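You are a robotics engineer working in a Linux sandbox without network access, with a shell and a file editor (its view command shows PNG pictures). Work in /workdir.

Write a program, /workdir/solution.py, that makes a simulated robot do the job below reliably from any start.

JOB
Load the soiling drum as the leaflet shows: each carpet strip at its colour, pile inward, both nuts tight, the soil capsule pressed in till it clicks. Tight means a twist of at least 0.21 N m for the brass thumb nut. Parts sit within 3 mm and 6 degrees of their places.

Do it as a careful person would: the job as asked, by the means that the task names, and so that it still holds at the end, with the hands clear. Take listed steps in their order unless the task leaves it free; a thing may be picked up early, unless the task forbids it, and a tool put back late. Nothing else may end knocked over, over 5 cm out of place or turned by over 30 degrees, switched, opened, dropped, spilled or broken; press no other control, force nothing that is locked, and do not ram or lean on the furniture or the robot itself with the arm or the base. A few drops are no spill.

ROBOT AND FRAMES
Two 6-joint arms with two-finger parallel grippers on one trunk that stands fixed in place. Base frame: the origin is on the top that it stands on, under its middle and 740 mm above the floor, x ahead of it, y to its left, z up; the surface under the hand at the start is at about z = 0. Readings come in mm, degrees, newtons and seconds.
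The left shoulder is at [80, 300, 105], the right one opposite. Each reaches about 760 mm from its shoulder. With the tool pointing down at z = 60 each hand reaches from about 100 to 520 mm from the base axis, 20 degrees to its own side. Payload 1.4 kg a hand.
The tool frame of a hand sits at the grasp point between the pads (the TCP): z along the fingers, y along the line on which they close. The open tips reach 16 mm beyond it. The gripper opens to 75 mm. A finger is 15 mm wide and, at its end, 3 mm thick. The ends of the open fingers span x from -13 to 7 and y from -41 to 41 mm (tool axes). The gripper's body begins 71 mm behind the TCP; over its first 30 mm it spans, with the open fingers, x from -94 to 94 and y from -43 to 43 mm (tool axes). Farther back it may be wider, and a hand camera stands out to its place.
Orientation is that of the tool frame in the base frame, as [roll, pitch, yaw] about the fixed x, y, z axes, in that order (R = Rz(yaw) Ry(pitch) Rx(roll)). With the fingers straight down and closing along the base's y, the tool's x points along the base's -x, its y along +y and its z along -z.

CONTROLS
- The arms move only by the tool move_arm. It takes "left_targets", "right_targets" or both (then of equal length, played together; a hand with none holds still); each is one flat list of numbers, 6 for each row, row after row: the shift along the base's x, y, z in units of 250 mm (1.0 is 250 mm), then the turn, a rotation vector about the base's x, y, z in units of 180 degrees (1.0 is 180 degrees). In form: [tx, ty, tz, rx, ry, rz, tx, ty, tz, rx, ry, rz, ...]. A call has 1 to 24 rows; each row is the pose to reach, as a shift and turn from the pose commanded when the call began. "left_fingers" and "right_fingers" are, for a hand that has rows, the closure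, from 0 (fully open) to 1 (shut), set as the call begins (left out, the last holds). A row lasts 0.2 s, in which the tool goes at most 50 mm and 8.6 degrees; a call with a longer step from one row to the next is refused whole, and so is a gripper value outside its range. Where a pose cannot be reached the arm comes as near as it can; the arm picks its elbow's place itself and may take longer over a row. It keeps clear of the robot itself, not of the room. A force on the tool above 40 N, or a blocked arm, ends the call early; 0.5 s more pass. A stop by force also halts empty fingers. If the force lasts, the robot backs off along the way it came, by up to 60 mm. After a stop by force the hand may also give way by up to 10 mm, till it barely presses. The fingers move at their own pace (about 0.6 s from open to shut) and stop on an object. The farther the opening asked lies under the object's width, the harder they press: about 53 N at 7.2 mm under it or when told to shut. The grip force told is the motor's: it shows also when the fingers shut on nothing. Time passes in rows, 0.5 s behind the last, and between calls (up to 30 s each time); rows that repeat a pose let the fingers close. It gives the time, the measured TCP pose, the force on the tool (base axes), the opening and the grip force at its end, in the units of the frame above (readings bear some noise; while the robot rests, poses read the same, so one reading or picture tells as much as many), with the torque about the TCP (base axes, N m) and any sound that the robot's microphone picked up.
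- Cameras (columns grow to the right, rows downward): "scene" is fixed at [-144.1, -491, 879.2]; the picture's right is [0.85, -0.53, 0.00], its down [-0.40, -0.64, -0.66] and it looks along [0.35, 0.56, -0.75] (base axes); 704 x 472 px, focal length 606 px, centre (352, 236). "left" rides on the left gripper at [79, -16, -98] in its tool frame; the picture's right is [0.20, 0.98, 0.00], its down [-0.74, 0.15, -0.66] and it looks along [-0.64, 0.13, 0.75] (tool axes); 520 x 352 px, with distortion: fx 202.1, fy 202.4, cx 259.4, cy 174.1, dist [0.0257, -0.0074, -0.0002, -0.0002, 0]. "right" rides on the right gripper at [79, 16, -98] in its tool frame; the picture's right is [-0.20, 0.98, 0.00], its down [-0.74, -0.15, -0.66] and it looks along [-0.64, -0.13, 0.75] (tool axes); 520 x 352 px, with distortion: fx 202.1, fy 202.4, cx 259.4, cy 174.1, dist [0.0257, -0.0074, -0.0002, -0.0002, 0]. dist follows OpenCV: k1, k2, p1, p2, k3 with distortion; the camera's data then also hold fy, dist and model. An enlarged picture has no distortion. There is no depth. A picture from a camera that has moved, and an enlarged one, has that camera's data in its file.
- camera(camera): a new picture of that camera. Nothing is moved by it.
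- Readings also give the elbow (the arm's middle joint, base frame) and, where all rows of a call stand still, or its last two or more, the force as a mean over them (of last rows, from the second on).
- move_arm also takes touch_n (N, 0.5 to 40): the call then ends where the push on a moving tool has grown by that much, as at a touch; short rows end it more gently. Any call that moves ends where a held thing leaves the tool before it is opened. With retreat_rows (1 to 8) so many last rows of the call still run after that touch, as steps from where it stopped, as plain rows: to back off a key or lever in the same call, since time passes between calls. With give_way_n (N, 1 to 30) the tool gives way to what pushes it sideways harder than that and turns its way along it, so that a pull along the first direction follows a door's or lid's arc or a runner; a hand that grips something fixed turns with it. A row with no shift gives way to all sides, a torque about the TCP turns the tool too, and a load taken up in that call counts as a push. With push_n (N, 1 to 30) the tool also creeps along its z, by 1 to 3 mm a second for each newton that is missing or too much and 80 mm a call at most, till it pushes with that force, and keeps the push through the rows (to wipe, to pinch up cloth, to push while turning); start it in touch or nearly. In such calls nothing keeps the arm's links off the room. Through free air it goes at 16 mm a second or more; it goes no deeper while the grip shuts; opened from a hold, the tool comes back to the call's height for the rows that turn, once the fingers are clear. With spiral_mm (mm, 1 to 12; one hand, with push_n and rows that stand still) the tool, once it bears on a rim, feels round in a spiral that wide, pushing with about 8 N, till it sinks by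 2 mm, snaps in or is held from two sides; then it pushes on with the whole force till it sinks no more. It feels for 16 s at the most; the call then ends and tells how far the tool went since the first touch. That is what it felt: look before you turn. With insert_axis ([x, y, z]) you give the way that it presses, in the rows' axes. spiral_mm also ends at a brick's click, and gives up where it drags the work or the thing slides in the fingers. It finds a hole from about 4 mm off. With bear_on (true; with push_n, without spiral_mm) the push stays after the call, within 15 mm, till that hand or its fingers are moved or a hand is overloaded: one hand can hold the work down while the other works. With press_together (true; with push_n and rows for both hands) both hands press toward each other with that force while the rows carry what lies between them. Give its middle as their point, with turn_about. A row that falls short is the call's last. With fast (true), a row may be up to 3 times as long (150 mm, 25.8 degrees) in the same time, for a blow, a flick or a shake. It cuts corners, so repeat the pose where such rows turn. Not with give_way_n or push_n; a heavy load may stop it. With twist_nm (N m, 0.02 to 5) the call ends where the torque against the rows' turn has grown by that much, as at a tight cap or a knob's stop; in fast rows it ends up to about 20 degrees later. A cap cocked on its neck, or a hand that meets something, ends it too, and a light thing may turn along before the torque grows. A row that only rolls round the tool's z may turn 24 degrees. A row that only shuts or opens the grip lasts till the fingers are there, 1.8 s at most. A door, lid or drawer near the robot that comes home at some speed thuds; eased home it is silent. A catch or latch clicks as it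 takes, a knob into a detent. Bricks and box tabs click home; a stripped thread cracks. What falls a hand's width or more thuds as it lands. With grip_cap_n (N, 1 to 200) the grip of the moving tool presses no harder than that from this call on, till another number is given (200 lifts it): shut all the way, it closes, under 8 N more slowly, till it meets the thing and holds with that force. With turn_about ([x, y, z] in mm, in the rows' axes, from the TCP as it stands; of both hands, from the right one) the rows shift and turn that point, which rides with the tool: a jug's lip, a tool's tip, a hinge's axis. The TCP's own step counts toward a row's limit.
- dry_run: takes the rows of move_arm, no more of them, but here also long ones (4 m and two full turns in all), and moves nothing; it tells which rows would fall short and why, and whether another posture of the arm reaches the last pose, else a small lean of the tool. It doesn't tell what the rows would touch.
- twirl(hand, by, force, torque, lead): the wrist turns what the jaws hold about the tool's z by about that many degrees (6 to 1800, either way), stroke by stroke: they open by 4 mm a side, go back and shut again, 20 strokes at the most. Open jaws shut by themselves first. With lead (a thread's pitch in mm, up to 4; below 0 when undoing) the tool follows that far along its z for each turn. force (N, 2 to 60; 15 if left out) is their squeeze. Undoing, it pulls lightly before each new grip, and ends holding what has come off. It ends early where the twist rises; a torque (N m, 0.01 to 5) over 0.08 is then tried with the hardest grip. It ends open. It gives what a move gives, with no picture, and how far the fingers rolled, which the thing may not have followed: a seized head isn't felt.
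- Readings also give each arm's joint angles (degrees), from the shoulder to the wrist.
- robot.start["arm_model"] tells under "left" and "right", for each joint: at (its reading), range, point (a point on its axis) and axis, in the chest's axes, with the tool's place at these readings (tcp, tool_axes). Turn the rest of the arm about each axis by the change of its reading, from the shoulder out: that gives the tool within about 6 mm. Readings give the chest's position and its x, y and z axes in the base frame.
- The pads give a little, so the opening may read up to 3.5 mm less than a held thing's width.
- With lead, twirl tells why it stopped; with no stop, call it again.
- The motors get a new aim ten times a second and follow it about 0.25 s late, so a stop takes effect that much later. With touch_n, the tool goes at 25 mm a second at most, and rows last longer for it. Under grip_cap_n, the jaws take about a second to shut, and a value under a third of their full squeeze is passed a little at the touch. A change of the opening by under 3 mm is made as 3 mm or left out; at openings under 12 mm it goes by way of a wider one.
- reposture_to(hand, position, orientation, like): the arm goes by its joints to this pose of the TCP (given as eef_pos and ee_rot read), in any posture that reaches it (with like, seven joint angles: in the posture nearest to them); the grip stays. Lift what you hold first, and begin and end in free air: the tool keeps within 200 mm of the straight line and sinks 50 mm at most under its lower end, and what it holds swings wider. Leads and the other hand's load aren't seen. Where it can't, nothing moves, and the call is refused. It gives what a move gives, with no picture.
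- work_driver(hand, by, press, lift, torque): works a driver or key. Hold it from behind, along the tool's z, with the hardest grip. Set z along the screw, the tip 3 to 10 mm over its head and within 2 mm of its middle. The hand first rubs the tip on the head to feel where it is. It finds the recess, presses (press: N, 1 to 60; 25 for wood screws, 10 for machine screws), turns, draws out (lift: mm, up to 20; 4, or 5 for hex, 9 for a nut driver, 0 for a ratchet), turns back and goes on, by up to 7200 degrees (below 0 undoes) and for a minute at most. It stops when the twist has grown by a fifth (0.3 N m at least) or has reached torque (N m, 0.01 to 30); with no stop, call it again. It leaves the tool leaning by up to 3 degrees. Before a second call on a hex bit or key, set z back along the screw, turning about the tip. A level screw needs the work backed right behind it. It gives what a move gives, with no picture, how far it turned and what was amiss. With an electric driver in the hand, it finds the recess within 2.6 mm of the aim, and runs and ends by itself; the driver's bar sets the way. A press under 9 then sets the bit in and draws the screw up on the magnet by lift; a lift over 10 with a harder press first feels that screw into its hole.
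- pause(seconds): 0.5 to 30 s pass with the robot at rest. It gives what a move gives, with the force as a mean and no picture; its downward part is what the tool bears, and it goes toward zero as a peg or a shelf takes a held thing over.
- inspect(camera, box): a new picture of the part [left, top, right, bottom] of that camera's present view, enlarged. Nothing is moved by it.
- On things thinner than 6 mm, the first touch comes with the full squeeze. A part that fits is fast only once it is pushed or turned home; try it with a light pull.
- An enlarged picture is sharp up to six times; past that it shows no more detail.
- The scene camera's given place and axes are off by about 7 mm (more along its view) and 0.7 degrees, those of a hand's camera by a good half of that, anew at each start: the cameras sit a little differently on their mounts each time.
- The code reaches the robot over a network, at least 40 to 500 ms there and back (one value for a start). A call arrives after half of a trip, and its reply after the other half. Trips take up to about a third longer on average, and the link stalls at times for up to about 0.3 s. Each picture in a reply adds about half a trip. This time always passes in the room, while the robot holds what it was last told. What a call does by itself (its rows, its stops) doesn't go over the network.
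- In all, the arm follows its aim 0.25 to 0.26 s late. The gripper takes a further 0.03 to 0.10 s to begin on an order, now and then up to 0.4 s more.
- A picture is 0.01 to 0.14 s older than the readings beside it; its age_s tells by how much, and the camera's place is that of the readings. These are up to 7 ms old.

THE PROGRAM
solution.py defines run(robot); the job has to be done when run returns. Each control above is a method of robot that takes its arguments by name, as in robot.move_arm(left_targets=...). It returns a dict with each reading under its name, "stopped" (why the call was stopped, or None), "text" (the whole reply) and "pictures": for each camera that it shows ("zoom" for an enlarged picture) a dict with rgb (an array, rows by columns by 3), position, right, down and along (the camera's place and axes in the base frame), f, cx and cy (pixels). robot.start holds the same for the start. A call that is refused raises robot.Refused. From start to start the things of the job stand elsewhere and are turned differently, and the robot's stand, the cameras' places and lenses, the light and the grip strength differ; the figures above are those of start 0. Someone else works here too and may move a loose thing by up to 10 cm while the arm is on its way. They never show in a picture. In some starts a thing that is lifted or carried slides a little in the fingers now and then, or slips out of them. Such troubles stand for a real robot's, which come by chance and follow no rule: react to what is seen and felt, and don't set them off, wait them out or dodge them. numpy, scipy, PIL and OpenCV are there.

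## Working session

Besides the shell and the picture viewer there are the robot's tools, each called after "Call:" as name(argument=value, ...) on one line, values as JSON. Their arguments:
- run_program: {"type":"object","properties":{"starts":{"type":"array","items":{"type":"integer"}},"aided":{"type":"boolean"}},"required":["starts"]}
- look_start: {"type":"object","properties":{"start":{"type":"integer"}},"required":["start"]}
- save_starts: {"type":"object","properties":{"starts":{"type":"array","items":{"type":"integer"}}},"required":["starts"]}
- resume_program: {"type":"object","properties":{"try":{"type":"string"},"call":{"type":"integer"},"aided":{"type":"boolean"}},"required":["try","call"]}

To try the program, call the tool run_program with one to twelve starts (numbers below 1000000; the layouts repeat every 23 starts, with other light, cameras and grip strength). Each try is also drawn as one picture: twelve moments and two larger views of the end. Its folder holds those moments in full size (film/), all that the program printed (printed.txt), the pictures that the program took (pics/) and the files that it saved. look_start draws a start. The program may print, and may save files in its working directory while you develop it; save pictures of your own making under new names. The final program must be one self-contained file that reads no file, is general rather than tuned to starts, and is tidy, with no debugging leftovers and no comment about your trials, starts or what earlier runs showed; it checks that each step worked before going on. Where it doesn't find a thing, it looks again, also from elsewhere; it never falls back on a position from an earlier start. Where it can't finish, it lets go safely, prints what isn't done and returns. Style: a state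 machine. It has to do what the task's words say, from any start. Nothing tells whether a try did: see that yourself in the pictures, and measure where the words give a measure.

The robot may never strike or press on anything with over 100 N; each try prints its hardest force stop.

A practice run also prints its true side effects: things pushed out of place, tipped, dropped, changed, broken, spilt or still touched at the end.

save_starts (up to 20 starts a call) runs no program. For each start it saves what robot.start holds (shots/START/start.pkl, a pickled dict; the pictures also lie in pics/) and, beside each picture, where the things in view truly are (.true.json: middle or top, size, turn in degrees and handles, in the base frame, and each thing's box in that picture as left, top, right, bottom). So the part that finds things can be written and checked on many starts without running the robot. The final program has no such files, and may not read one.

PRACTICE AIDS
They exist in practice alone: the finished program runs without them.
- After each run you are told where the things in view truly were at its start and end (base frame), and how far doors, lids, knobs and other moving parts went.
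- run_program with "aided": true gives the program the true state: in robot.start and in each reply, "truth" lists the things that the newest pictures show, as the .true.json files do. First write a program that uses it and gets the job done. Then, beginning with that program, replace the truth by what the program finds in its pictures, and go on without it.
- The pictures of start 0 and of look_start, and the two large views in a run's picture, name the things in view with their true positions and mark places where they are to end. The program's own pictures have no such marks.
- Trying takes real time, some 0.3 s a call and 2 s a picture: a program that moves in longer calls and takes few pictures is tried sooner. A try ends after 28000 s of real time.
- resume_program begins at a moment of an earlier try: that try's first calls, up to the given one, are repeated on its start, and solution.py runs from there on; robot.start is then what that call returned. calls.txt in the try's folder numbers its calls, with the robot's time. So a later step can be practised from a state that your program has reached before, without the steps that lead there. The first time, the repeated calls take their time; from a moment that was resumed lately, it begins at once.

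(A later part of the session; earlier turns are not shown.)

```bash
cd /workdir; wc -l src/*.py; cat src/40_arm.py
```

```text
  102 src/10_geometry.py
  215 src/20_vision.py
  254 src/30_things.py
  330 src/40_arm.py
  148 src/50_bench.py
  176 src/52_strip.py
  343 src/54_loose.py
  253 src/56_fasten.py
  104 src/60_job.py
 1925 total
# ---------------------------------------------------------------- arms

JOINTS = [0, 1, 3, 4, 5, 6]
FULL_OPENING = 75.0
FINGERTIP = 16.0
SAFE_Z = 160.0


def rodrigues(axis, angles):
    """Rotations about one axis, one for each angle."""
    K = np.cross(np.eye(3), axis)
    a = np.radians(angles)[:, None, None]
    return np.eye(3) + np.sin(a) * K + (1 - np.cos(a)) * (K @ K)


class Chain:
    """An arm's kinematics as the robot tells them."""

    def __init__(self, model, chest):
        self.home = np.array(model["at"])[JOINTS]
        self.limits = np.array(model["range"])[JOINTS]
        self.points = np.array(model["point"])[JOINTS] + chest
        self.axes = unit(np.array(model["axis"])[JOINTS])
        self.tool = pose(np.array(model["tcp"]) + chest, turn_of(np.array(model["tool_axes"]).T))

    def forward(self, q):
        """Tool poses and Jacobians for rows of joint angles."""
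        T = np.tile(np.eye(4), (len(q), 1, 1))
        axes, points = [], []
        for i, (axis, point) in enumerate(zip(self.axes, self.points)):
            axes.append(T[:, :3, :3] @ axis)
            points.append(T[:, :3, :3] @ point + T[:, :3, 3])
            link = np.tile(np.eye(4), (len(q), 1, 1))
            link[:, :3, :3] = rodrigues(axis, q[:, i] - self.home[i])
            link[:, :3, 3] = point - link[:, :3, :3] @ point
            T = T @ link
        T = T @ self.tool
        axes, points = np.stack(axes, 2), np.stack(points, 2)
        return T, np.concatenate([np.radians(np.cross(axes, T[:, :3, 3:] - points, axis=1)), axes], 1)

    def solve(self, target, q, forward=None):
        """Joint angles for a pose, searched from q, or None."""
        for _ in range(30):
            T, J = (a[0] for a in (forward or self.forward)(q[None]))
            error = gap(T, target)
            if np.abs(error).max() < 0.01:
                return q
            step = np.linalg.solve(J.T @ J + 1e-3 * np.eye(6), J.T @ error)
            q = q + step * min(1, 25 / np.abs(step).max())
        return None


class Arm:
    """One arm. Its poses are true ones: the readings corrected by what its camera has seen."""

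    # Spread of the error terms: joint offsets, stand, tool offset, camera turn, sag and play.
    SPREAD = np.r_[[2.0] * 6, [15.0] * 3, [1.2] * 3, [1.2] * 3, [0.5] * 3, [0.3] * 4, [0.15] * 6]

    def __init__(self, rig, side):
        self.rig, self.side = rig, side
        start = rig.reply
        self.chain = Chain(start["arm_model"][side], np.array(start["chest position"]))
        self.root = self.chain.points[0] * (1, 1, 0)
        self.terms = np.zeros(len(self.SPREAD))
        self.sightings = []
        self.fix = np.eye(4)
        self.play = np.zeros(6)
        self.q = self.chain.home
        self.update()
        self.optics = start["pictures"][side]
        self.mount = inv(self.reading) @ View(self.optics).T

    # ---- readings and the error model

    def update(self):
        reply = self.rig.reply
        turn = Rotation.from_euler("xyz", reply[self.side + "_ee_rot"], degrees=True)
        self.reading = pose(reply[self.side + "_eef_pos"], turn.as_rotvec(degrees=True))
        q = np.array(reply[self.side + "_joint angles"])[JOINTS]
        refined = self.chain.solve(self.reading, q)
        q = q if refined is None else refined
        self.play = np.clip(self.play + (q - self.q) / 0.15, -1, 1)
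        self.q = q
        self.width = reply[self.side + "_width"]
        self.force = np.array(reply[self.side + "_wrist_force"])

    def model(self, q, play=0.0, terms=None):
        """True tool poses, and Jacobians, for rows of joint readings."""
        terms = self.terms if terms is None else terms
        J = self.chain.forward(q)[1]
        sag = J[:, 2] * np.r_[0, terms[18:22], 0]
        T = self.chain.forward(q + terms[:6] + sag + terms[22:] * play)[0]
        stand = pose(self.root + terms[6:9], terms[9:12]) @ pose(-self.root)
        return stand @ T @ pose(terms[12:15]), J

    def lens(self, terms=None):
        """The camera's pose in the tool frame."""
        turn = (self.terms if terms is None else terms)[15:18]
        return pose((6, 0, 5), turn) @ pose((-6, 0, -5)) @ self.mount

    @property
    def foot(self):
        return self.root + self.terms[6:9] * (1, 1, 0)

    @property
    def tool(self):
        return self.fix @ self.model(self.q[None], self.play)[0][0]

    @property
    def camera(self):
        return self.tool @ self.lens()

    def sighted(self, camera, learn):
        """Take the camera's true pose, as found from the drum, for this posture."""
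        if learn and all(np.abs(self.q - q).max() > 3 for q, _, _ in self.sightings):
            self.sightings.append((self.q, self.play, camera))
            self.calibrate()
        self.fix = camera @ inv(self.model(self.q[None], self.play)[0][0] @ self.lens())

    def calibrate(self):
        q, play, cameras = (np.array(a) for a in zip(*self.sightings))
        focus = inv(self.mount) @ at(z=50)

        def misfit(terms):
            off = inv(cameras @ focus) @ self.model(q, play, terms)[0] @ self.lens(terms) @ focus
            turn = Rotation.from_matrix(off[:, :3, :3]).as_rotvec(degrees=True)
            error = np.c_[off[:, :3, 3] / 0.4, turn / 0.2]
            return np.r_[(error / (1 + (error / 4) ** 2) ** 0.25).ravel(), terms / self.SPREAD]

        self.terms = least_squares(misfit, self.terms, x_scale=self.SPREAD, max_nfev=8).x

    # ---- planning

    def joints_for(self, target, margin=2.5, near=None):
        """The joint readings at which the tool truly has this pose, or None."""
        if near is None:
            near = self.chain.home.copy()
            azimuth = bearing(target[:3, 3] - self.foot)
            near[0] += azimuth * self.chain.axes[0, 2]
            near[5] += wrap(bearing(-target[:3, 0]) - azimuth) * np.sign(self.chain.axes[5, 2])
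        q = self.chain.solve(inv(self.fix) @ target, near, self.model)
        low, high = self.chain.limits.T
        return q if q is not None and (q > low + margin).all() and (q < high - margin).all() else None

    def reaches(self, *targets, margin=2.5):
        return all(self.joints_for(T, margin) is not None for T in targets)

    def azimuth(self, point):
        return bearing(np.asarray(point) - self.foot)

    def leaned(self, point, yaw, lean):
        """The pose at point with the fingers down, turned by yaw, leaning away from the shoulder."""
        return pose(point, -lean * heading(self.azimuth(point) + 90)) @ rz(yaw) @ FINGERS_DOWN

    def station(self, inward, radius, z, lean):
        """A pose at this radius from the foot, swung toward the other arm by inward."""
        yaw = -inward * np.sign(self.foot[1])
        return self.leaned(self.foot + radius * heading(yaw) + UP * z, yaw, lean)

    def eased(self, T, pivot=None, margin=3.0):
        """T with as little extra lean, about the pivot, as the wrist needs."""
        pivot = T[:3, 3] if pivot is None else pivot
        for lean in [*range(8), *range(8, 61, 3)]:
            leaning = pose(pivot, -lean * heading(self.azimuth(pivot) + 90)) @ pose(-pivot) @ T
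            if self.reaches(leaning, margin=margin):
                return leaning
        raise Trouble("a place is out of the %s arm's reach" % self.side)

    def raised(self, T, z):
        return self.eased(at(z=z - T[2, 3]) @ T)

    def comes_down_to(self, T):
        """Whether the tool can come straight down to this pose, keeping its lean for the last part."""
        if not self.reaches(T, at(z=18) @ T, margin=3):
            return False
        try:
            return all(tilt_of(self.raised(T, z)) < 60 for z in (T[2, 3] + 55, SAFE_Z + 10))
        except Trouble:
            return False

    # ---- moving

    def send(self, rows, **options):
        """Play rows of shifts and turns, counted from the present command."""
        rows = np.asarray(rows, float) / ([250.0] * 3 + [180.0] * 3)
        return self.rig.call("move_arm", **{self.side + "_targets": rows.ravel().tolist()}, **options)

    def follow(self, joints, **options):
        """Pass through these joint readings. True if nothing stopped the arm."""
        path = self.chain.forward(np.array(joints))[0]
        origin = self.chain.forward(self.q[None])[0][0]
        for first in range(0, len(path), 23):
            part = path[first:first + 23]
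            if self.send([gap(origin, T) for T in [*part, part[-1]]], **options)["stopped"]:
                return False
            origin = part[-1]
        return True

    def travel(self, *targets, stride=38.0):
        """Swing by the joints through these poses."""
        joints, q = [], self.q
        for target in targets:
            goal = self.joints_for(target, 0.0)
            if goal is None:
                raise Trouble("a pose is out of the %s arm's reach" % self.side)
            fine = np.linspace(q, goal, 41)
            path = self.chain.forward(fine)[0]
            steps = np.array([gap(a, b) for a, b in zip(path, path[1:])])
            pace = np.maximum(norm(steps[:, :3], axis=1) / stride, norm(steps[:, 3:], axis=1) / 7.5).max()
            joints += list(np.linspace(q, goal, int(pace * 40) + 2)[1:])
            q = goal
        far = norm(gap(self.tool, targets[-1])[:3]) > 100
        if not self.follow(joints) or norm(gap(self.tool, targets[-1])[:3]) > 30:
            raise Trouble("the %s arm was stopped on its way" % self.side)
        if far:
            self.fix = np.eye(4)

    def glide(self, target, stride=15.0, **options):
        """Go to a pose in a straight line. True if nothing stopped the arm."""
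        now = self.fix @ self.model(self.q[None])[0][0]
        step = gap(self.tool, target)
        count = int(max(norm(step[:3]) / stride, norm(step[3:]) / 5)) + 1
        joints = [self.q]
        for i in range(1, count + 1):
            joints.append(self.joints_for(nudged(now, step * i / count), -1.0, joints[-1]))
            if joints[-1] is None:
                raise Trouble("a line is out of the %s arm's reach" % self.side)
        return self.follow(joints[1:], **options)

    def settle(self, target, within=1.0, tries=4):
        """Glide to a pose and take out what friction leaves, by the readings."""
        for i in range(tries):
            error = gap(self.tool, target)
            if norm(error[:3]) < within and norm(error[3:]) < 0.6 * within:
                break
            if not self.glide(nudged(self.tool, error * (0.75 if i else 1.0))):
                raise Trouble("the %s hand met something" % self.side)

    def lower(self, target, stride=5.0, touch=8.0):
        """Go down to a pose, ready to meet something. Returns how far the hand stays above it."""
        for attempt in range(4):
            before = self.tool[2, 3]
            # The joints' friction can pass for a touch, but then the hand gets further at the next attempt.
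            if self.glide(target, stride, touch_n=touch) or (attempt and before - self.tool[2, 3] < 2):
                break
            if self.tool[2, 3] - target[2, 3] < 2:
                break
        return self.tool[2, 3] - target[2, 3]

    def lift(self, height):
        """Go straight up, leaning only as far as the wrist needs."""
        try:
            self.glide(self.eased(at(z=height) @ self.tool, margin=0.5), 20)
        except Trouble:
            self.send(np.linspace(np.zeros(6), (0, 0, height, 0, 0, 0), 8)[1:])

    def rise(self, z=SAFE_Z):
        """Go straight up to at least this height."""
        for _ in range(3):
            if self.tool[2, 3] < z - 7:
                self.lift(z - self.tool[2, 3])

    def stir(self, radius, press):
        """Bear down by press and circle ever wider, so that what is held finds its hole."""
        rows = [np.r_[radius * (0.35 + 0.65 * k / 21) * heading(48 * k) - UP * press, 0, 0, 0] for k in range(22)]
        self.send(rows + [(0, 0, -press, 0, 0, 0)] * 2)

    def shift(self, step, **options):
        return self.glide(nudged(self.tool, np.r_[step, 0, 0, 0]), **options)

    def roll(self, angle, stride=22.0, **options):
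        """Turn about the tool's z, clockwise seen from behind. Returns how far the hand turned."""
        count, before = int(abs(angle) / stride) + 1, self.reading
        steps = [*range(1, count + 1), count]
        self.send([np.r_[0, 0, 0, before[:3, 2] * angle * i / count] for i in steps], **options)
        return wrap(bearing((inv(before) @ self.reading)[:3, 0]) - angle / 2) + angle / 2

    def grip(self, opening, force=200.0):
        closure = float(np.clip(1 - opening / FULL_OPENING, 0, 1))
        self.send(np.zeros((5, 6)), grip_cap_n=force, **{self.side + "_fingers": closure})
        return self.width

    # ---- looking

    def look(self, points=None, most=4.0):
        """A picture of the hand's camera, enlarged round these points if there are any."""
        plain = View(self.optics, self.camera)
        if points is not None:
            pixels = np.clip(plain.project(points), 0, plain.size)
            low, high = pixels.min(0), pixels.max(0)
            zoom = min(most, (plain.size / (high - low + 1)).min())
            if zoom > 1.2:
                half = plain.size / zoom / 2
                middle = np.clip((low + high) / 2, half, plain.size - half)
                box = np.round(np.r_[middle - half, middle + half]).astype(int).tolist()
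                return View(self.rig.robot.inspect(camera=self.side, box=box)["pictures"]["zoom"], plain.T)
        return View(self.rig.robot.camera(camera=self.side)["pictures"][self.side], plain.T)

    def find_fingers(self):
        """Measure where the camera sits from the outline of the fingertips. True if they were seen."""
        sights = []
        for opening in (20, FULL_OPENING):
            shape = finger_shape(self.grip(opening))
            view = self.look(apply(self.tool, grid((6,), (-60, 60), (-25, 20))))
            view.T = self.mount
            sights.append((view, shape))
        start = search(*sights[0], around(np.eye(4), 1.5, 9, 9, 9), 1.5)
        fit = Fit(sights, np.eye(4), (5, 5, 5, 0.5, 0.5, 0.5), (3, 2, 1, 0.5, 0.3), start)
        dbg('fingers', self.side, P6(fit.T), fit.share)
        if fit.share > 0.7:
            self.mount = inv(fit.T) @ self.mount
        return fit.share > 0.7


class Rig:
    """The robot: its calls and its arms."""

    def __init__(self, robot):
        self.robot = robot
        self.reply = robot.start
        self.left, self.right = Arm(self, "left"), Arm(self, "right")

    def call(self, name, **arguments):
        try:
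            self.reply = getattr(self.robot, name)(**arguments)
        except self.robot.Refused as refusal:
            raise Trouble("%s was refused: %s" % (name, refusal))
        self.left.update()
        self.right.update()
        return self.reply
```

```bash
cd /workdir; cat src/50_bench.py src/60_job.py
```

```text
# ---------------------------------------------------------------- the bench

# Viewpoints: swing toward the other arm, radius, height, lean.
SCANS = [(45, 180, 190, 16), (5, 180, 190, 16), (80, 180, 190, 16), (-35, 180, 190, 16),
         (60, 140, 150, 5), (10, 140, 150, 5), (-35, 260, 200, 22), (20, 280, 200, 22), (60, 280, 200, 22)]
PARKED = (-20, 180, 200, 20)

# Postures over the drum that calibrate an arm: roll, distance short of the middle, height, lean.
POSTURES = {"left": [(0, 20, 190, 12), (-70, 0, 180, 10), (30, -50, 165, 8), (80, 0, 175, 8), (0, 80, 160, 10)],
            "right": [(0, 110, 180, 20), (-50, 40, 160, 22), (50, 40, 160, 22), (0, 30, 160, 24)]}


# Corners of a finger in the tool frame: x, its thickness there, z.
GRIPPER = [(6, 4, 16), (-8, 4, 16), (6, 13, -24), (-36, 13, -26), (-62, 16, -39), (6, 20, -60), (-94, 20, -65)]


class Bench(Rig):
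    """The robot with what it knows of the drum."""

    def __init__(self, robot):
        super().__init__(robot)
        self.drum = None
        self.rack = None
        self.landmarks = {"drum": (np.eye(4), drum_shape)}

    def shape(self, eye):
        """The drum's outline with that of the parts that sit on it."""
        return np.vstack([placed(T, shape(apply(inv(T), eye))) for T, shape in self.landmarks.values()])

    def park(self, arm):
        arm.rise()
        target = arm.eased(arm.station(*PARKED))
        if norm(gap(arm.tool, target)[:3]) > 40:
            arm.travel(target)

    def other(self, arm):
        return self.right if arm is self.left else self.left

    def take_over(self, arm):
        """Get the other arm out of this one's way."""
        self.park(self.other(arm))

    def clearance(self, arm, T, opening):
        """How far the gripper at T stays from the drum, the rack, the mast and the arms' feet."""
        points = [(x, way * (opening / 2 + thick), z) for way in (-1, 1) for x, thick, z in GRIPPER]
        points = apply(T, np.vstack([points, arm.mount[:3, 3] + grid((-14, 14), (-14, 14), (-14, 14))]))
        mast = np.mean([a.foot - a.root for a in (self.left, self.right)], 0)
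        posts = [(self.drum[:3, 3], FLANGE_R + 2, 135), (mast, 55, 60), (mast, 30, 400),
                 (arm.foot, 60, 170), (self.other(arm).foot, 85, 400)]
        posts += [(apply(self.rack @ place, (0, 0, 0)), 45, 35) for places in RACK.values() for place in places]
        return min(np.maximum(norm(points[:, :2] - middle[:2], axis=1) - radius, points[:, 2] - top).min()
                   for middle, radius, top in posts)

    def scan(self, arm, toward=None):
        """Pictures from one viewpoint after another, beginning with those that face this point."""
        stations = [arm.eased(arm.station(*station)) for station in SCANS]
        if toward is not None:
            stations.sort(key=lambda T: norm(apply(T, (0, 0, 250))[:2] - toward[:2]))
        arm.rise()
        for station in stations:
            arm.travel(station)
            yield arm.look()

    def find_fingers(self, arm):
        for inward in (60, 20, 85):
            arm.travel(arm.station(inward, 170, 150, 5))
            if arm.find_fingers():
                return self.park(arm)
        raise Trouble("the %s fingers are not seen clearly" % arm.side)

    def spot_drum(self, arm, view):
        """Correct the arm's pose roughly by the drum's marks. True if they are in this view."""
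        T = find_drum(view)
        if T is None:
            return False
        dbg('found', arm.side, P6(T))
        if self.drum is None:
            self.drum = at(z=-T[2, 3]) @ upright(T)
        T = max((T @ rz(a) for a in (0, 120, 240)), key=lambda T: T[:3, 0] @ self.drum[:3, 0])
        arm.sighted(self.drum @ inv(T) @ view.T, False)
        return True

    def find_drum(self):
        if not any(self.spot_drum(self.left, view) for view in self.scan(self.left)):
            raise Trouble("the drum is not found")

    def sight_drum(self, arm, learn=False):
        """Look at the drum and correct the arm's pose by it. Returns the view."""
        for wide in (False, True):
            view = arm.look(apply(self.drum, spokes(12) * (FLANGE_R + (40 if wide else 10)) + UP * FLANGE_Z))
            start = self.drum
            if wide:
                start = search(view, self.shape, around(self.drum, 4, 40, 40, 20, span(4, 4)), 4)
            fit = Fit([(view, self.shape)], self.drum, (20, 20, 20, 4, 4, 4), (6, 3, 1.5, 0.8, 0.5), start)
            off = norm(gap(self.drum @ at(z=FLANGE_Z), fit.T @ at(z=FLANGE_Z)))
            dbg('drum', arm.side, gap(self.drum, fit.T), fit.hits, round(fit.share, 2), round(fit.doubt((0, 0, 78)), 2))
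            if fit.hits > 70 and fit.share > (0.33 if off < 3.5 else 0.5):
                view.T = self.drum @ inv(fit.T) @ view.T
                arm.sighted(view.T, learn)
                return view
        raise Trouble("the drum is not seen clearly")

    def overview(self, roll=0):
        """Look down into the drum with the left hand. Returns the view."""
        arm, middle = self.left, self.drum[:3, 3]
        self.take_over(arm)
        arm.rise()
        yaw = arm.azimuth(middle) + roll
        arm.travel(arm.eased(arm.leaned(middle + 25 * heading(yaw) + UP * SAFE_Z, yaw, 0)))
        return self.sight_drum(arm)

    def watch(self):
        """Look at the drum with the left hand from aside, clear of the right hand's way. Returns the view."""
        arm, middle = self.left, self.drum[:3, 3]
        yaw = arm.azimuth(middle) - 25
        target = arm.eased(pinch(middle - 130 * heading(yaw) + UP * 240, yaw, 30, 0))
        if norm(gap(arm.tool, target)[:3]) > 15:
            arm.rise()
            arm.travel(target)
            arm.grip(FULL_OPENING)
        return self.sight_drum(arm)

    def calibrate(self, arm):
        middle = self.drum[:3, 3]
        azimuth = arm.azimuth(middle)
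        views = []
        for roll, back, z, lean in POSTURES[arm.side]:
            arm.travel(arm.eased(arm.leaned(middle - back * heading(azimuth) + UP * z, azimuth + roll, lean)))
            if not views:
                self.spot_drum(arm, arm.look())
            views.append(self.sight_drum(arm, True))
        dbg(arm.terms)
        return views

    def find_studs(self, views):
        """The marks repeat after a third of a turn; the studs tell which way the drum stands."""
        fits = [Fit([(view, studs_shape) for view in views], self.drum @ rz(a), [0.3] * 6, (1.5, 1))
                for a in (0, 120, 240)]
        dbg('studs', [fit.hits for fit in fits])
        self.drum = self.drum @ rz(120 * np.argmax([fit.hits for fit in fits]))

    def find_rack(self):
        for view in self.scan(self.left):
            rack = find_rack(view)
            if rack is not None:
                self.rack = upright(rack)
                return
        raise Trouble("the strips are not found")
# ---------------------------------------------------------------- the state machine

class Job:
    """Each state is a method that does its step and names the next state."""

    TRIES = 7

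    def __init__(self, robot):
        self.bench = Bench(robot)
        self.parts = None
        self.failures = 0
        self.state = "wake"

    @property
    def part(self):
        return self.parts[0]

    def note(self, trouble):
        print("%s, %s: %s" % (self.part.name if self.parts else "bench", self.state, trouble))
        self.failures += 1

    def step(self):
        snap(self, self.state)
        dbg('==', self.state, self.part.name if self.parts else '')
        try:
            self.state = getattr(self, self.state)()
        except Trouble as trouble:
            self.note(trouble)
            self.state = "end" if self.state == "stop" else "recover" if self.failures < self.TRIES else "stop"

    def wake(self):
        bench = self.bench
        for arm in (bench.left, bench.right):
            bench.park(arm)
        for arm in (bench.left, bench.right):
            bench.find_fingers(arm)
        return "survey"

    def survey(self):
        bench = self.bench
        bench.find_drum()
        bench.find_studs(bench.calibrate(bench.left))
        bench.take_over(bench.right)
        bench.calibrate(bench.right)
        self.parts = [Strip(bench, colour, i) for colour in ("cream", "red") for i in range(3)]
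        self.parts += [Tumbler(bench, bench.left, bench.right), Ring(bench, bench.left), Lid(bench, bench.right), Nut(bench)]
        self.parts += [Nut(bench, self.parts[-1]), Capsule(bench)]
        return "find"

    def find(self):
        self.part.find()
        return "pick"

    def pick(self):
        self.part.pick()
        return "place"

    def place(self):
        self.part.place()
        return "check"

    def check(self):
        if self.part.check():
            return "secure"
        self.note("it is not in its place")
        return "find" if self.failures < self.TRIES else "stop"

    def secure(self):
        self.part.secure()
        self.parts.pop(0)
        self.failures = 0
        return "find" if self.parts else "stop"

    def recover(self):
        """Get clear, and go on from where the part now is."""
        if self.parts is None:
            return "wake"
        part = self.part
        self.bench.call("pause", seconds=0.5)
        if not part.in_hand():
            part.let_go()
        part.arm.lift(30)
        if part.in_hand() and part.stands_alone and self.failures % 2 == 0:
            part.put_back()
            return "find"
        return "place" if part.in_hand() else "find" if part.picked_at is None else "check"

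    def stop(self):
        if self.parts is None:
            print("Not done: the whole job")
        elif self.parts:
            print("Not done:", ", ".join(part.name for part in self.parts))
            if self.part.in_hand():
                self.part.put_back()
            self.part.let_go()
        for arm in (self.bench.left, self.bench.right):
            self.bench.park(arm)
        return "end"


def run(robot):
    job = Job(robot)
    while job.state != "end":
        job.step()
```

```bash
cd /workdir; cat src/52_strip.py src/56_fasten.py
```

```text
# ---------------------------------------------------------------- the parts

def pinch(point, yaw, lean, depth=12.0):
    """The tool pose that pinches this point, heading yaw, the fingers leaning forward."""
    return pose(point) @ rz(yaw) @ ry(-lean) @ FINGERS_DOWN @ at(z=-depth)


class Part:
    """Something to be found, picked up, put in its place and checked."""

    name = ""
    widths = (0, 0)
    stands_alone = False
    carry_z = SAFE_Z + 15

    def __init__(self, bench, arm):
        self.bench, self.arm = bench, arm
        self.lying = None
        self.held = None
        self.picked_at = None

    @property
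    def carried(self):
        return self.arm.tool @ self.held

    def in_hand(self):
        return self.held is not None and self.widths[0] < self.arm.width < self.widths[1]

    def slid(self, reach, turn):
        """Poses that the part may have after sliding between the pads."""
        pads = self.arm.tool @ at(z=10)
        return around(pads, 1.5, reach, 1.5, reach, pitches=span(turn, 2)) @ inv(pads) @ self.carried

    def take(self, grasp, force=200.0):
        """Come down on the part with this grasp, given in its own frame, and shut the fingers."""
        arm, target = self.arm, self.lying @ grasp
        arm.settle(at(z=16) @ target, 1.5, 2)
        if arm.lower(target) > 5:
            raise Trouble("the fingers met something")
        arm.settle(target, 1.2, 2)
        arm.grip(0, force)
        dbg('take', self.name, arm.width, gap(target, arm.tool))
        self.held = inv(grasp)
        if not self.in_hand():
            raise Trouble("the grip missed")
        self.picked_at = arm.tool

    def insert(self, mouth, depth, hover=4.0):
        """Bring the part's foot from over the height mouth to depth below it. True if it went in."""
        arm = self.arm
        arm.glide(self.over(mouth + hover + 4))
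        arm.settle(self.over(mouth + hover), 0.6, 3)
        dbg('aim', gap(self.over(mouth + hover), arm.tool))
        for radius in (0.0, 2.5, 4.0):
            if radius:
                arm.stir(radius, 3.0)
                dbg('stirred', gap(self.over(mouth), arm.tool), arm.force)
            if arm.lower(self.over(mouth - depth), 3, 6) < depth / 2:
                return True
            dbg('held up', gap(self.over(mouth), arm.tool), arm.force)
        arm.lift(depth + 5)
        return False

    def secure(self):
        """Make the part fast in its place."""

    def let_go(self, spread=8.0):
        self.held = None
        if self.arm.width < self.widths[1]:
            self.arm.grip(self.arm.width + spread)

    def put_back(self):
        """Set the part down where it was taken."""
        arm = self.arm
        arm.rise(self.carry_z)
        arm.travel(arm.raised(self.picked_at, self.carry_z))
        arm.glide(arm.eased(at(z=45) @ self.picked_at))
        arm.lower(self.picked_at)
        self.let_go()
        arm.lift(40)


class Strip(Part):
    widths = (7.5, 12.5)
    carry_z = 222.0
    LEAN = 15.0

    def __init__(self, bench, colour, index):
        super().__init__(bench, bench.left)
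        self.name = "%s strip %d" % (colour, index + 1)
        self.colour, self.index = colour, index
        azimuth = self.arm.azimuth(bench.drum[:3, 3])
        slots = [bench.drum @ rz(a + 60 * (colour == "red")) @ at(SLOT_R, 0, FLOOR_Z + STRIP_LENGTH) @ rz(180)
                 for a in (0, 120, 240)]
        self.slot = sorted(slots, key=lambda T: -T[:3, 1] @ heading(azimuth))[index]
        way = np.sign(self.slot[:3, 1] @ heading(azimuth))
        self.grasp = pinch((4, 0, -8), 90 * way, self.LEAN)

    def find(self):
        bench, arm = self.bench, self.arm
        bench.take_over(arm)
        if bench.rack is None:
            bench.find_rack()
        places = sorted((bench.rack @ T for T in RACK[self.colour]), key=lambda T: -norm(T[:3, 3] - arm.foot))
        guess = places[self.index]
        azimuth = arm.azimuth(guess[:3, 3])
        for turn in (0, 25, -25):
            yaw = azimuth + wrap(bearing(guess[:3, 0]) - azimuth, 180) + turn
            arm.travel(arm.eased(pinch(guess[:3, 3] + UP * 62, yaw, 10)))
            if turn == 0:
                arm.grip(32)
            view = arm.look(apply(guess, grid((-20, 20), (-45, 45), (-40, 10))))
            start = search(view, strip_face_shape, around(guess, 1.5, 9, 12, 0, span(4, 4)), 1.5)
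            fit = Fit([(view, strip_face_shape)], guess, (5, 5, 0.5, 1, 1.5, 3), (2, 1, 0.6), start)
            dbg('strip', P6(inv(guess) @ fit.T), fit.share, pile_colour(view, fit.T))
            if fit.share > 0.6 and pile_colour(view, fit.T) == self.colour:
                self.lying = upright(fit.T)
                return
        raise Trouble("it is not in the rack")

    def pick(self):
        arm = self.arm
        arm.travel(arm.eased(at(z=40) @ self.lying @ self.grasp))
        self.take(self.grasp)
        arm.lift(40)

    def over(self, z):
        """The tool pose that has the strip's foot at the height z over its slot."""
        strip = self.slot @ at(z=z - FLOOR_Z)
        return self.arm.eased(strip @ inv(self.held), apply(strip, -UP * STRIP_LENGTH), 1.5)

    def measure(self):
        """See how the strip sits in the fingers."""
        arm, guess = self.arm, self.arm.tool @ inv(self.grasp)
        view = arm.look(apply(self.carried, grid((-10, 20), (-33, 33), (-94, 5)))).tints()
        poses = around(self.carried, 1.5, 0, 6, 9, rolls=span(12, 1), pitches=span(2, 1))
        start = search(view, strip_edge_shape, poses, 1.0)
        fit = Fit([(view, strip_edge_shape)], guess, (0.5, 2, 3, 4, 1.5, 0.5), (2, 1, 0.5), start, 4)
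        dbg('held', P6(inv(guess) @ fit.T), apply(inv(guess) @ fit.T, (0, 0, -86)), round(fit.share, 2), arm.width)
        if fit.share > 0.45:
            self.held = inv(arm.tool) @ fit.T

    def place(self):
        arm = self.arm
        arm.rise(185)
        arm.travel(arm.raised(arm.tool, self.carry_z), self.over(STUD_TOP + 10))
        for _ in range(3):
            arm.glide(self.over(GUIDE_Z + 16))
            self.bench.sight_drum(arm, True)
            self.measure()
            if self.insert(GUIDE_Z, 8):
                break
        else:
            raise Trouble("it does not enter its slot")
        tip_over_foot = apply(inv(self.held), UP * FINGERTIP)[2] + STRIP_LENGTH
        for z in (45, max(FLOOR_Z + 1.5, COLLAR_Z + 0.5 - tip_over_foot)):
            lag = arm.lower(self.over(z))
            dbg('down', z, lag, arm.force)
            if lag > 12:
                raise Trouble("it sticks in its slot")
        self.let_go()
        arm.lift(45)

    def check(self):
        arm = self.arm
        if norm(gap(arm.tool, self.slot)[:2]) > 40:
            arm.rise()
            arm.travel(arm.eased(at(z=50) @ self.slot @ self.grasp))
            arm.grip(32)
        self.bench.sight_drum(arm)
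        view = arm.look(apply(self.slot, grid((-15, 20), (-35, 35), (-10, 10))))
        fit = Fit([(view.tints(), strip_top_shape)], self.slot, (0.7, 0.7, 4, 0.3, 0.3, 0.5), (3, 1.5, 0.8), contrast=4)
        off = inv(self.slot) @ fit.T
        dbg('check', P6(off), fit.share, pile_colour(view, fit.T))
        arm.rise()
        return fit.share > 0.5 and norm(off[:3, 3]) < 4
class Nut(LoosePart):
    widths = (23, 30)
    shape = staticmethod(nut_shape)
    size = 20.0
    opening = 46.0
    SEAT_Z = LID_Z + 8
    SWING = 110.0
    RUNNING_GRIP, SNUG, TIGHT = 15.0, 0.1, 0.3

    def __init__(self, bench, first=None):
        super().__init__(bench, bench.left)
        self.name = "thumb nut %d" % (2 if first else 1)
        self.way = -1 if first else 1
        self.pair = [first, self] if first else []
        self.foot_z = None

    @property
    def stud(self):
        return self.bench.drum @ at(0, self.way * STUD_R)

    def spots(self, view):
        """Yellow patches, then pale ones, as the brass may glare."""
        masks = [merged(colour_mask(view, "yellow", saturation), 3) for saturation in (0.4, 0.2)]
        return [spot for mask in masks for spot in middles(blobs(view, mask, NUT_HEIGHT / 2, 300, 1300))]

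    def grasps(self):
        middle = apply(self.lying, UP * (KNURL_Z + NUT_HEIGHT) / 2)
        for lean, roll in grid((8, 0, 16, 24, 32, 40), (0, 30, -30, 60, -60, 90, -90)):
            yield self.arm, pinch(middle, self.arm.azimuth(middle) + roll, lean, 8)

    def measure(self):
        """See how the nut sits in the fingers."""
        guess = self.carried
        view = self.arm.look(apply(guess, grid((-22, 22), (-22, 22), (0, 25))))
        start = search(view, nut_shape, self.slid(6, 8), 1.0)
        fit = Fit([(view, nut_shape)], guess, (2, 2, 2, 3, 3, 0.1), (1.5, 1, 0.5), start, 5)
        dbg('held', P6(inv(guess) @ fit.T), round(fit.share, 2), fit.doubt(), self.arm.width)
        if fit.share < 0.4:
            raise Trouble("it is not seen in the hand")
        self.held = inv(self.arm.tool) @ fit.T

    def over(self, z):
        """The tool pose that has the nut's foot at the height z on the stud's axis."""
        foot = apply(self.stud, UP * z)
        yaw = self.arm.azimuth(foot) - 30 * self.way
        nut = pose(foot) @ rz(yaw - bearing(-inv(self.held)[:3, 0]))
        return self.arm.eased(nut @ inv(self.held), foot, 1.0)

    def place(self):
        arm = self.arm
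        arm.rise(self.carry_z)
        arm.travel(self.over(STUD_TOP + 28))
        self.bench.sight_drum(arm)
        self.measure()
        self.insert(STUD_TOP, 10)
        self.measure()
        dbg('now', P6(inv(self.stud) @ self.carried))
        if self.carried[2, 3] > STUD_TOP - 4 or norm(gap(self.stud, self.carried)[:2]) > 5:
            raise Trouble("it does not go onto its stud")
        arm.lower(self.over(self.SEAT_Z + 5), 3)
        self.let_go(10)

    def grip_pose(self, roll, rise=0.0):
        """The fingers round the knurl, turned by roll from straight ahead, and as upright as the wrist allows."""
        middle = apply(self.stud, UP * (self.SEAT_Z + 15 + rise))
        return self.arm.eased(pinch(middle, self.arm.azimuth(middle), 0, 8), middle, 1.5) @ rz(-roll)

    def height(self):
        """The height of the nut's foot on its stud, or None."""
        guess = self.stud @ at(z=self.SEAT_Z + 4)
        view = self.arm.look(apply(guess, grid((-25, 25), (-25, 25), (-5, 35))))
        start = search(view, nut_shape, around(guess, 1, 1, 1, 10), 1.0)
        fit = Fit([(view, nut_shape)], guess, (0.8, 0.8, 10, 2, 2, 0.1), (1.5, 1, 0.7), start, 5)
        off = inv(self.stud) @ fit.T
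        dbg('nut', P6(off), round(fit.share, 2))
        return off[2, 3] if fit.share > 0.4 and norm(off[:2, 3]) < 2.5 else None

    def check(self):
        arm = self.arm
        self.bench.take_over(arm)
        arm.rise()
        arm.travel(self.grip_pose(-30 * self.way, 38))
        arm.grip(self.opening)
        self.bench.sight_drum(arm)
        self.foot_z = self.height()
        return self.foot_z is not None

    def take_hold(self, force):
        """Open, turn back as far as the wrist goes, and shut round the knurl."""
        arm = self.arm
        target = self.grip_pose(self.SWING)
        if arm.tool[2, 3] > target[2, 3] + 15:
            arm.settle(self.grip_pose(-30 * self.way), 2, 2)
        arm.grip(37)
        arm.roll((bearing(-arm.tool[:3, 0]) - bearing(-target[:3, 0]) - 30) % 360 - 330)
        arm.settle(target, 1.2, 2)
        dbg('hold', gap(target, arm.tool), tilt_of(arm.tool))
        if not self.widths[0] < arm.grip(0, force) < self.widths[1]:
            raise Trouble("the grip missed")

    def run_down(self):
        """Spin the nut with a light grip till it is snug."""
        for stroke in range(12):
            self.take_hold(self.RUNNING_GRIP)
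            if stroke < 2:
                self.arm.shift(-UP * 3)
            turned = self.arm.roll(2 * self.SWING, twist_nm=self.SNUG)
            dbg('stroke', turned, P6(inv(self.stud) @ self.arm.tool)[:3], self.bench.reply['left_torque'])
            if self.bench.reply["stopped"]:
                break

    def tighten(self):
        """Twist the nut with a hard grip till it stays put under the full twist. True if it turned at all."""
        arm = self.arm
        for count in range(8):
            self.take_hold(200.0)
            turned = arm.roll(66, 3, twist_nm=self.TIGHT)
            dbg('tighten', self.name, turned, self.bench.reply['left_torque'], (self.bench.reply['stopped'] or '')[:50])
            if turned < 5 and "torque" in (self.bench.reply["stopped"] or ""):
                break
        else:
            raise Trouble("it does not get tight")
        arm.grip(self.opening)
        arm.lift(30)
        if not self.check() or self.foot_z > self.SEAT_Z + 3:
            raise Trouble("it is not down on the lid")
        return count > 0

    def secure(self):
        """Each nut presses the seal and may slacken the other, so they are twisted in turn till one stays put."""
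        self.run_down()
        self.tighten()
        self.bench.landmarks[self.way] = at(0, self.way * STUD_R, self.SEAT_Z), nut_shape
        for nut in self.pair * 3:
            if not nut.check():
                raise Trouble("%s is not on its stud" % nut.name)
            if not nut.tighten():
                break


class Capsule(LoosePart):
    name = "soil capsule"
    widths = (21, 29)
    stands_alone = False
    carry_z = 215.0
    shape = staticmethod(head_shape)
    size = 22.0
    level = HOLDER_Z
    opening = 46.0
    MOUTH_Z = LID_Z + 34
    HOME_Z = MOUTH_Z + HEAD_HEIGHT
    MOST_FORCE = 33.0

    def __init__(self, bench):
        super().__init__(bench, bench.left)
        self.bore = None
        self.top = None

    def spots(self, view):
        return middles(blobs(view, colour_mask(view, "green", 0.4, 25), HOLDER_Z - HEAD_HEIGHT / 2, 300, 1300))

    def grasps(self):
        middle = apply(self.lying, -UP * HEAD_HEIGHT / 2)
        for lean, roll in grid((14, 22, 30), (0, 30, -30, 60, -60)):
            yield self.arm, pinch(middle, self.arm.azimuth(middle) + roll, lean, 10)

    def pick(self):
        super().pick()
        self.arm.lift(40)

    def measure(self):
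        """See how the capsule sits in the fingers."""
        guess = self.carried
        view = self.arm.look(apply(guess, grid((-25, 25), (-25, 25), (8, -68))))
        start = search(view, capsule_shape, self.slid(6, 12), 1.0)
        fit = Fit([(view, capsule_shape)], guess, (2, 2, 2, 3, 3, 0.1), (1.5, 1, 0.5), start, 5)
        dbg('held', P6(inv(guess) @ fit.T), round(fit.share, 2), fit.doubt(), self.arm.width)
        if fit.share < 0.4:
            raise Trouble("it is not seen in the hand")
        self.held = inv(self.arm.tool) @ fit.T

    def over(self, z):
        """The tool pose that has the capsule's foot at the height z on the bore's axis."""
        foot = apply(self.bore, UP * z)
        capsule = pose(foot + UP * CAPSULE_LENGTH) @ rz(self.arm.azimuth(foot) - bearing(-inv(self.held)[:3, 0]))
        return self.arm.eased(capsule @ inv(self.held), foot, 1.0)

    def sight_bore(self):
        self.bench.sight_drum(self.arm)
        lid = self.bench.drum @ at(z=LID_Z)
        view = self.arm.look(apply(lid, grid((-30, 30), (-30, 30), (0, 40))))
        fit = Fit([(view, knob_shape)], lid, (1.5, 1.5, 0.05, 0.1, 0.1, 0.1), (2, 1, 0.5))
        dbg('bore', P6(inv(lid) @ fit.T), fit.share)
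        self.bore = (fit.T if fit.share > 0.4 else lid) @ at(z=-LID_Z)

    def place(self):
        arm = self.arm
        self.bore = self.bench.drum
        arm.rise(self.carry_z)
        arm.travel(self.over(self.MOUTH_Z + 18))
        self.sight_bore()
        self.measure()
        if not self.insert(self.MOUTH_Z, 13):
            raise Trouble("it does not enter the bore")
        arm.lower(self.over(self.MOUTH_Z - 21), 3, 6)
        dbg('in', P6(inv(self.bore) @ self.carried), arm.force)
        self.let_go(16)
        arm.lift(30)

    def height(self):
        """The height of the capsule's top, if it stands in the bore."""
        guess = self.bore @ at(z=self.HOME_Z + 14)
        view = self.arm.look(apply(guess, grid((-25, 25), (-25, 25), (-40, 22))))
        start = search(view, head_shape, around(guess, 1, 1, 1, 18), 1.0)
        fit = Fit([(view, head_shape)], guess, (0.8, 0.8, 20, 3, 3, 0.1), (1.5, 1, 0.8), start, 5)
        off = inv(self.bore) @ fit.T
        dbg('capsule', P6(off), round(fit.share, 2))
        return off[2, 3] if fit.share > 0.35 and norm(off[:2, 3]) < 4 else None

    def tips_at(self, z):
        """The tool pose that has the fingertips at the height z on the bore's axis."""
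        point = apply(self.bore, UP * z)
        return self.arm.eased(pinch(point, self.arm.azimuth(point), 0, FINGERTIP), point, 2.0)

    def check(self):
        arm = self.arm
        self.bore = self.bench.drum if self.bore is None else self.bore
        arm.rise(200)
        arm.travel(self.tips_at(self.HOME_Z + 42))
        arm.grip(self.opening)
        self.bench.sight_drum(arm)
        self.top = self.height()
        return self.top is not None

    def secure(self):
        """Press on the head with the shut fingers till it clicks."""
        arm = self.arm
        arm.grip(0, 20.0)
        arm.settle(self.tips_at(self.top + 5), 1.0, 3)
        arm.glide(self.tips_at(self.top - 10), 4)
        pushed = 0
        while not self.bench.reply.get("heard") and arm.force[2] < self.MOST_FORCE and pushed < 70:
            if not arm.shift(-UP * 5, stride=2.5):
                break
            pushed += 5
            dbg(apply(inv(self.bore) @ arm.tool, UP * FINGERTIP), arm.force, tilt_of(arm.tool))
        arm.shift(UP * pushed, stride=25)
        arm.rise(self.HOME_Z + 55)
        arm.grip(self.opening)
        self.bench.sight_drum(arm)
        top = self.height()
        if top is None or top > self.HOME_Z + 3:
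            raise Trouble("it is not pressed home")
```

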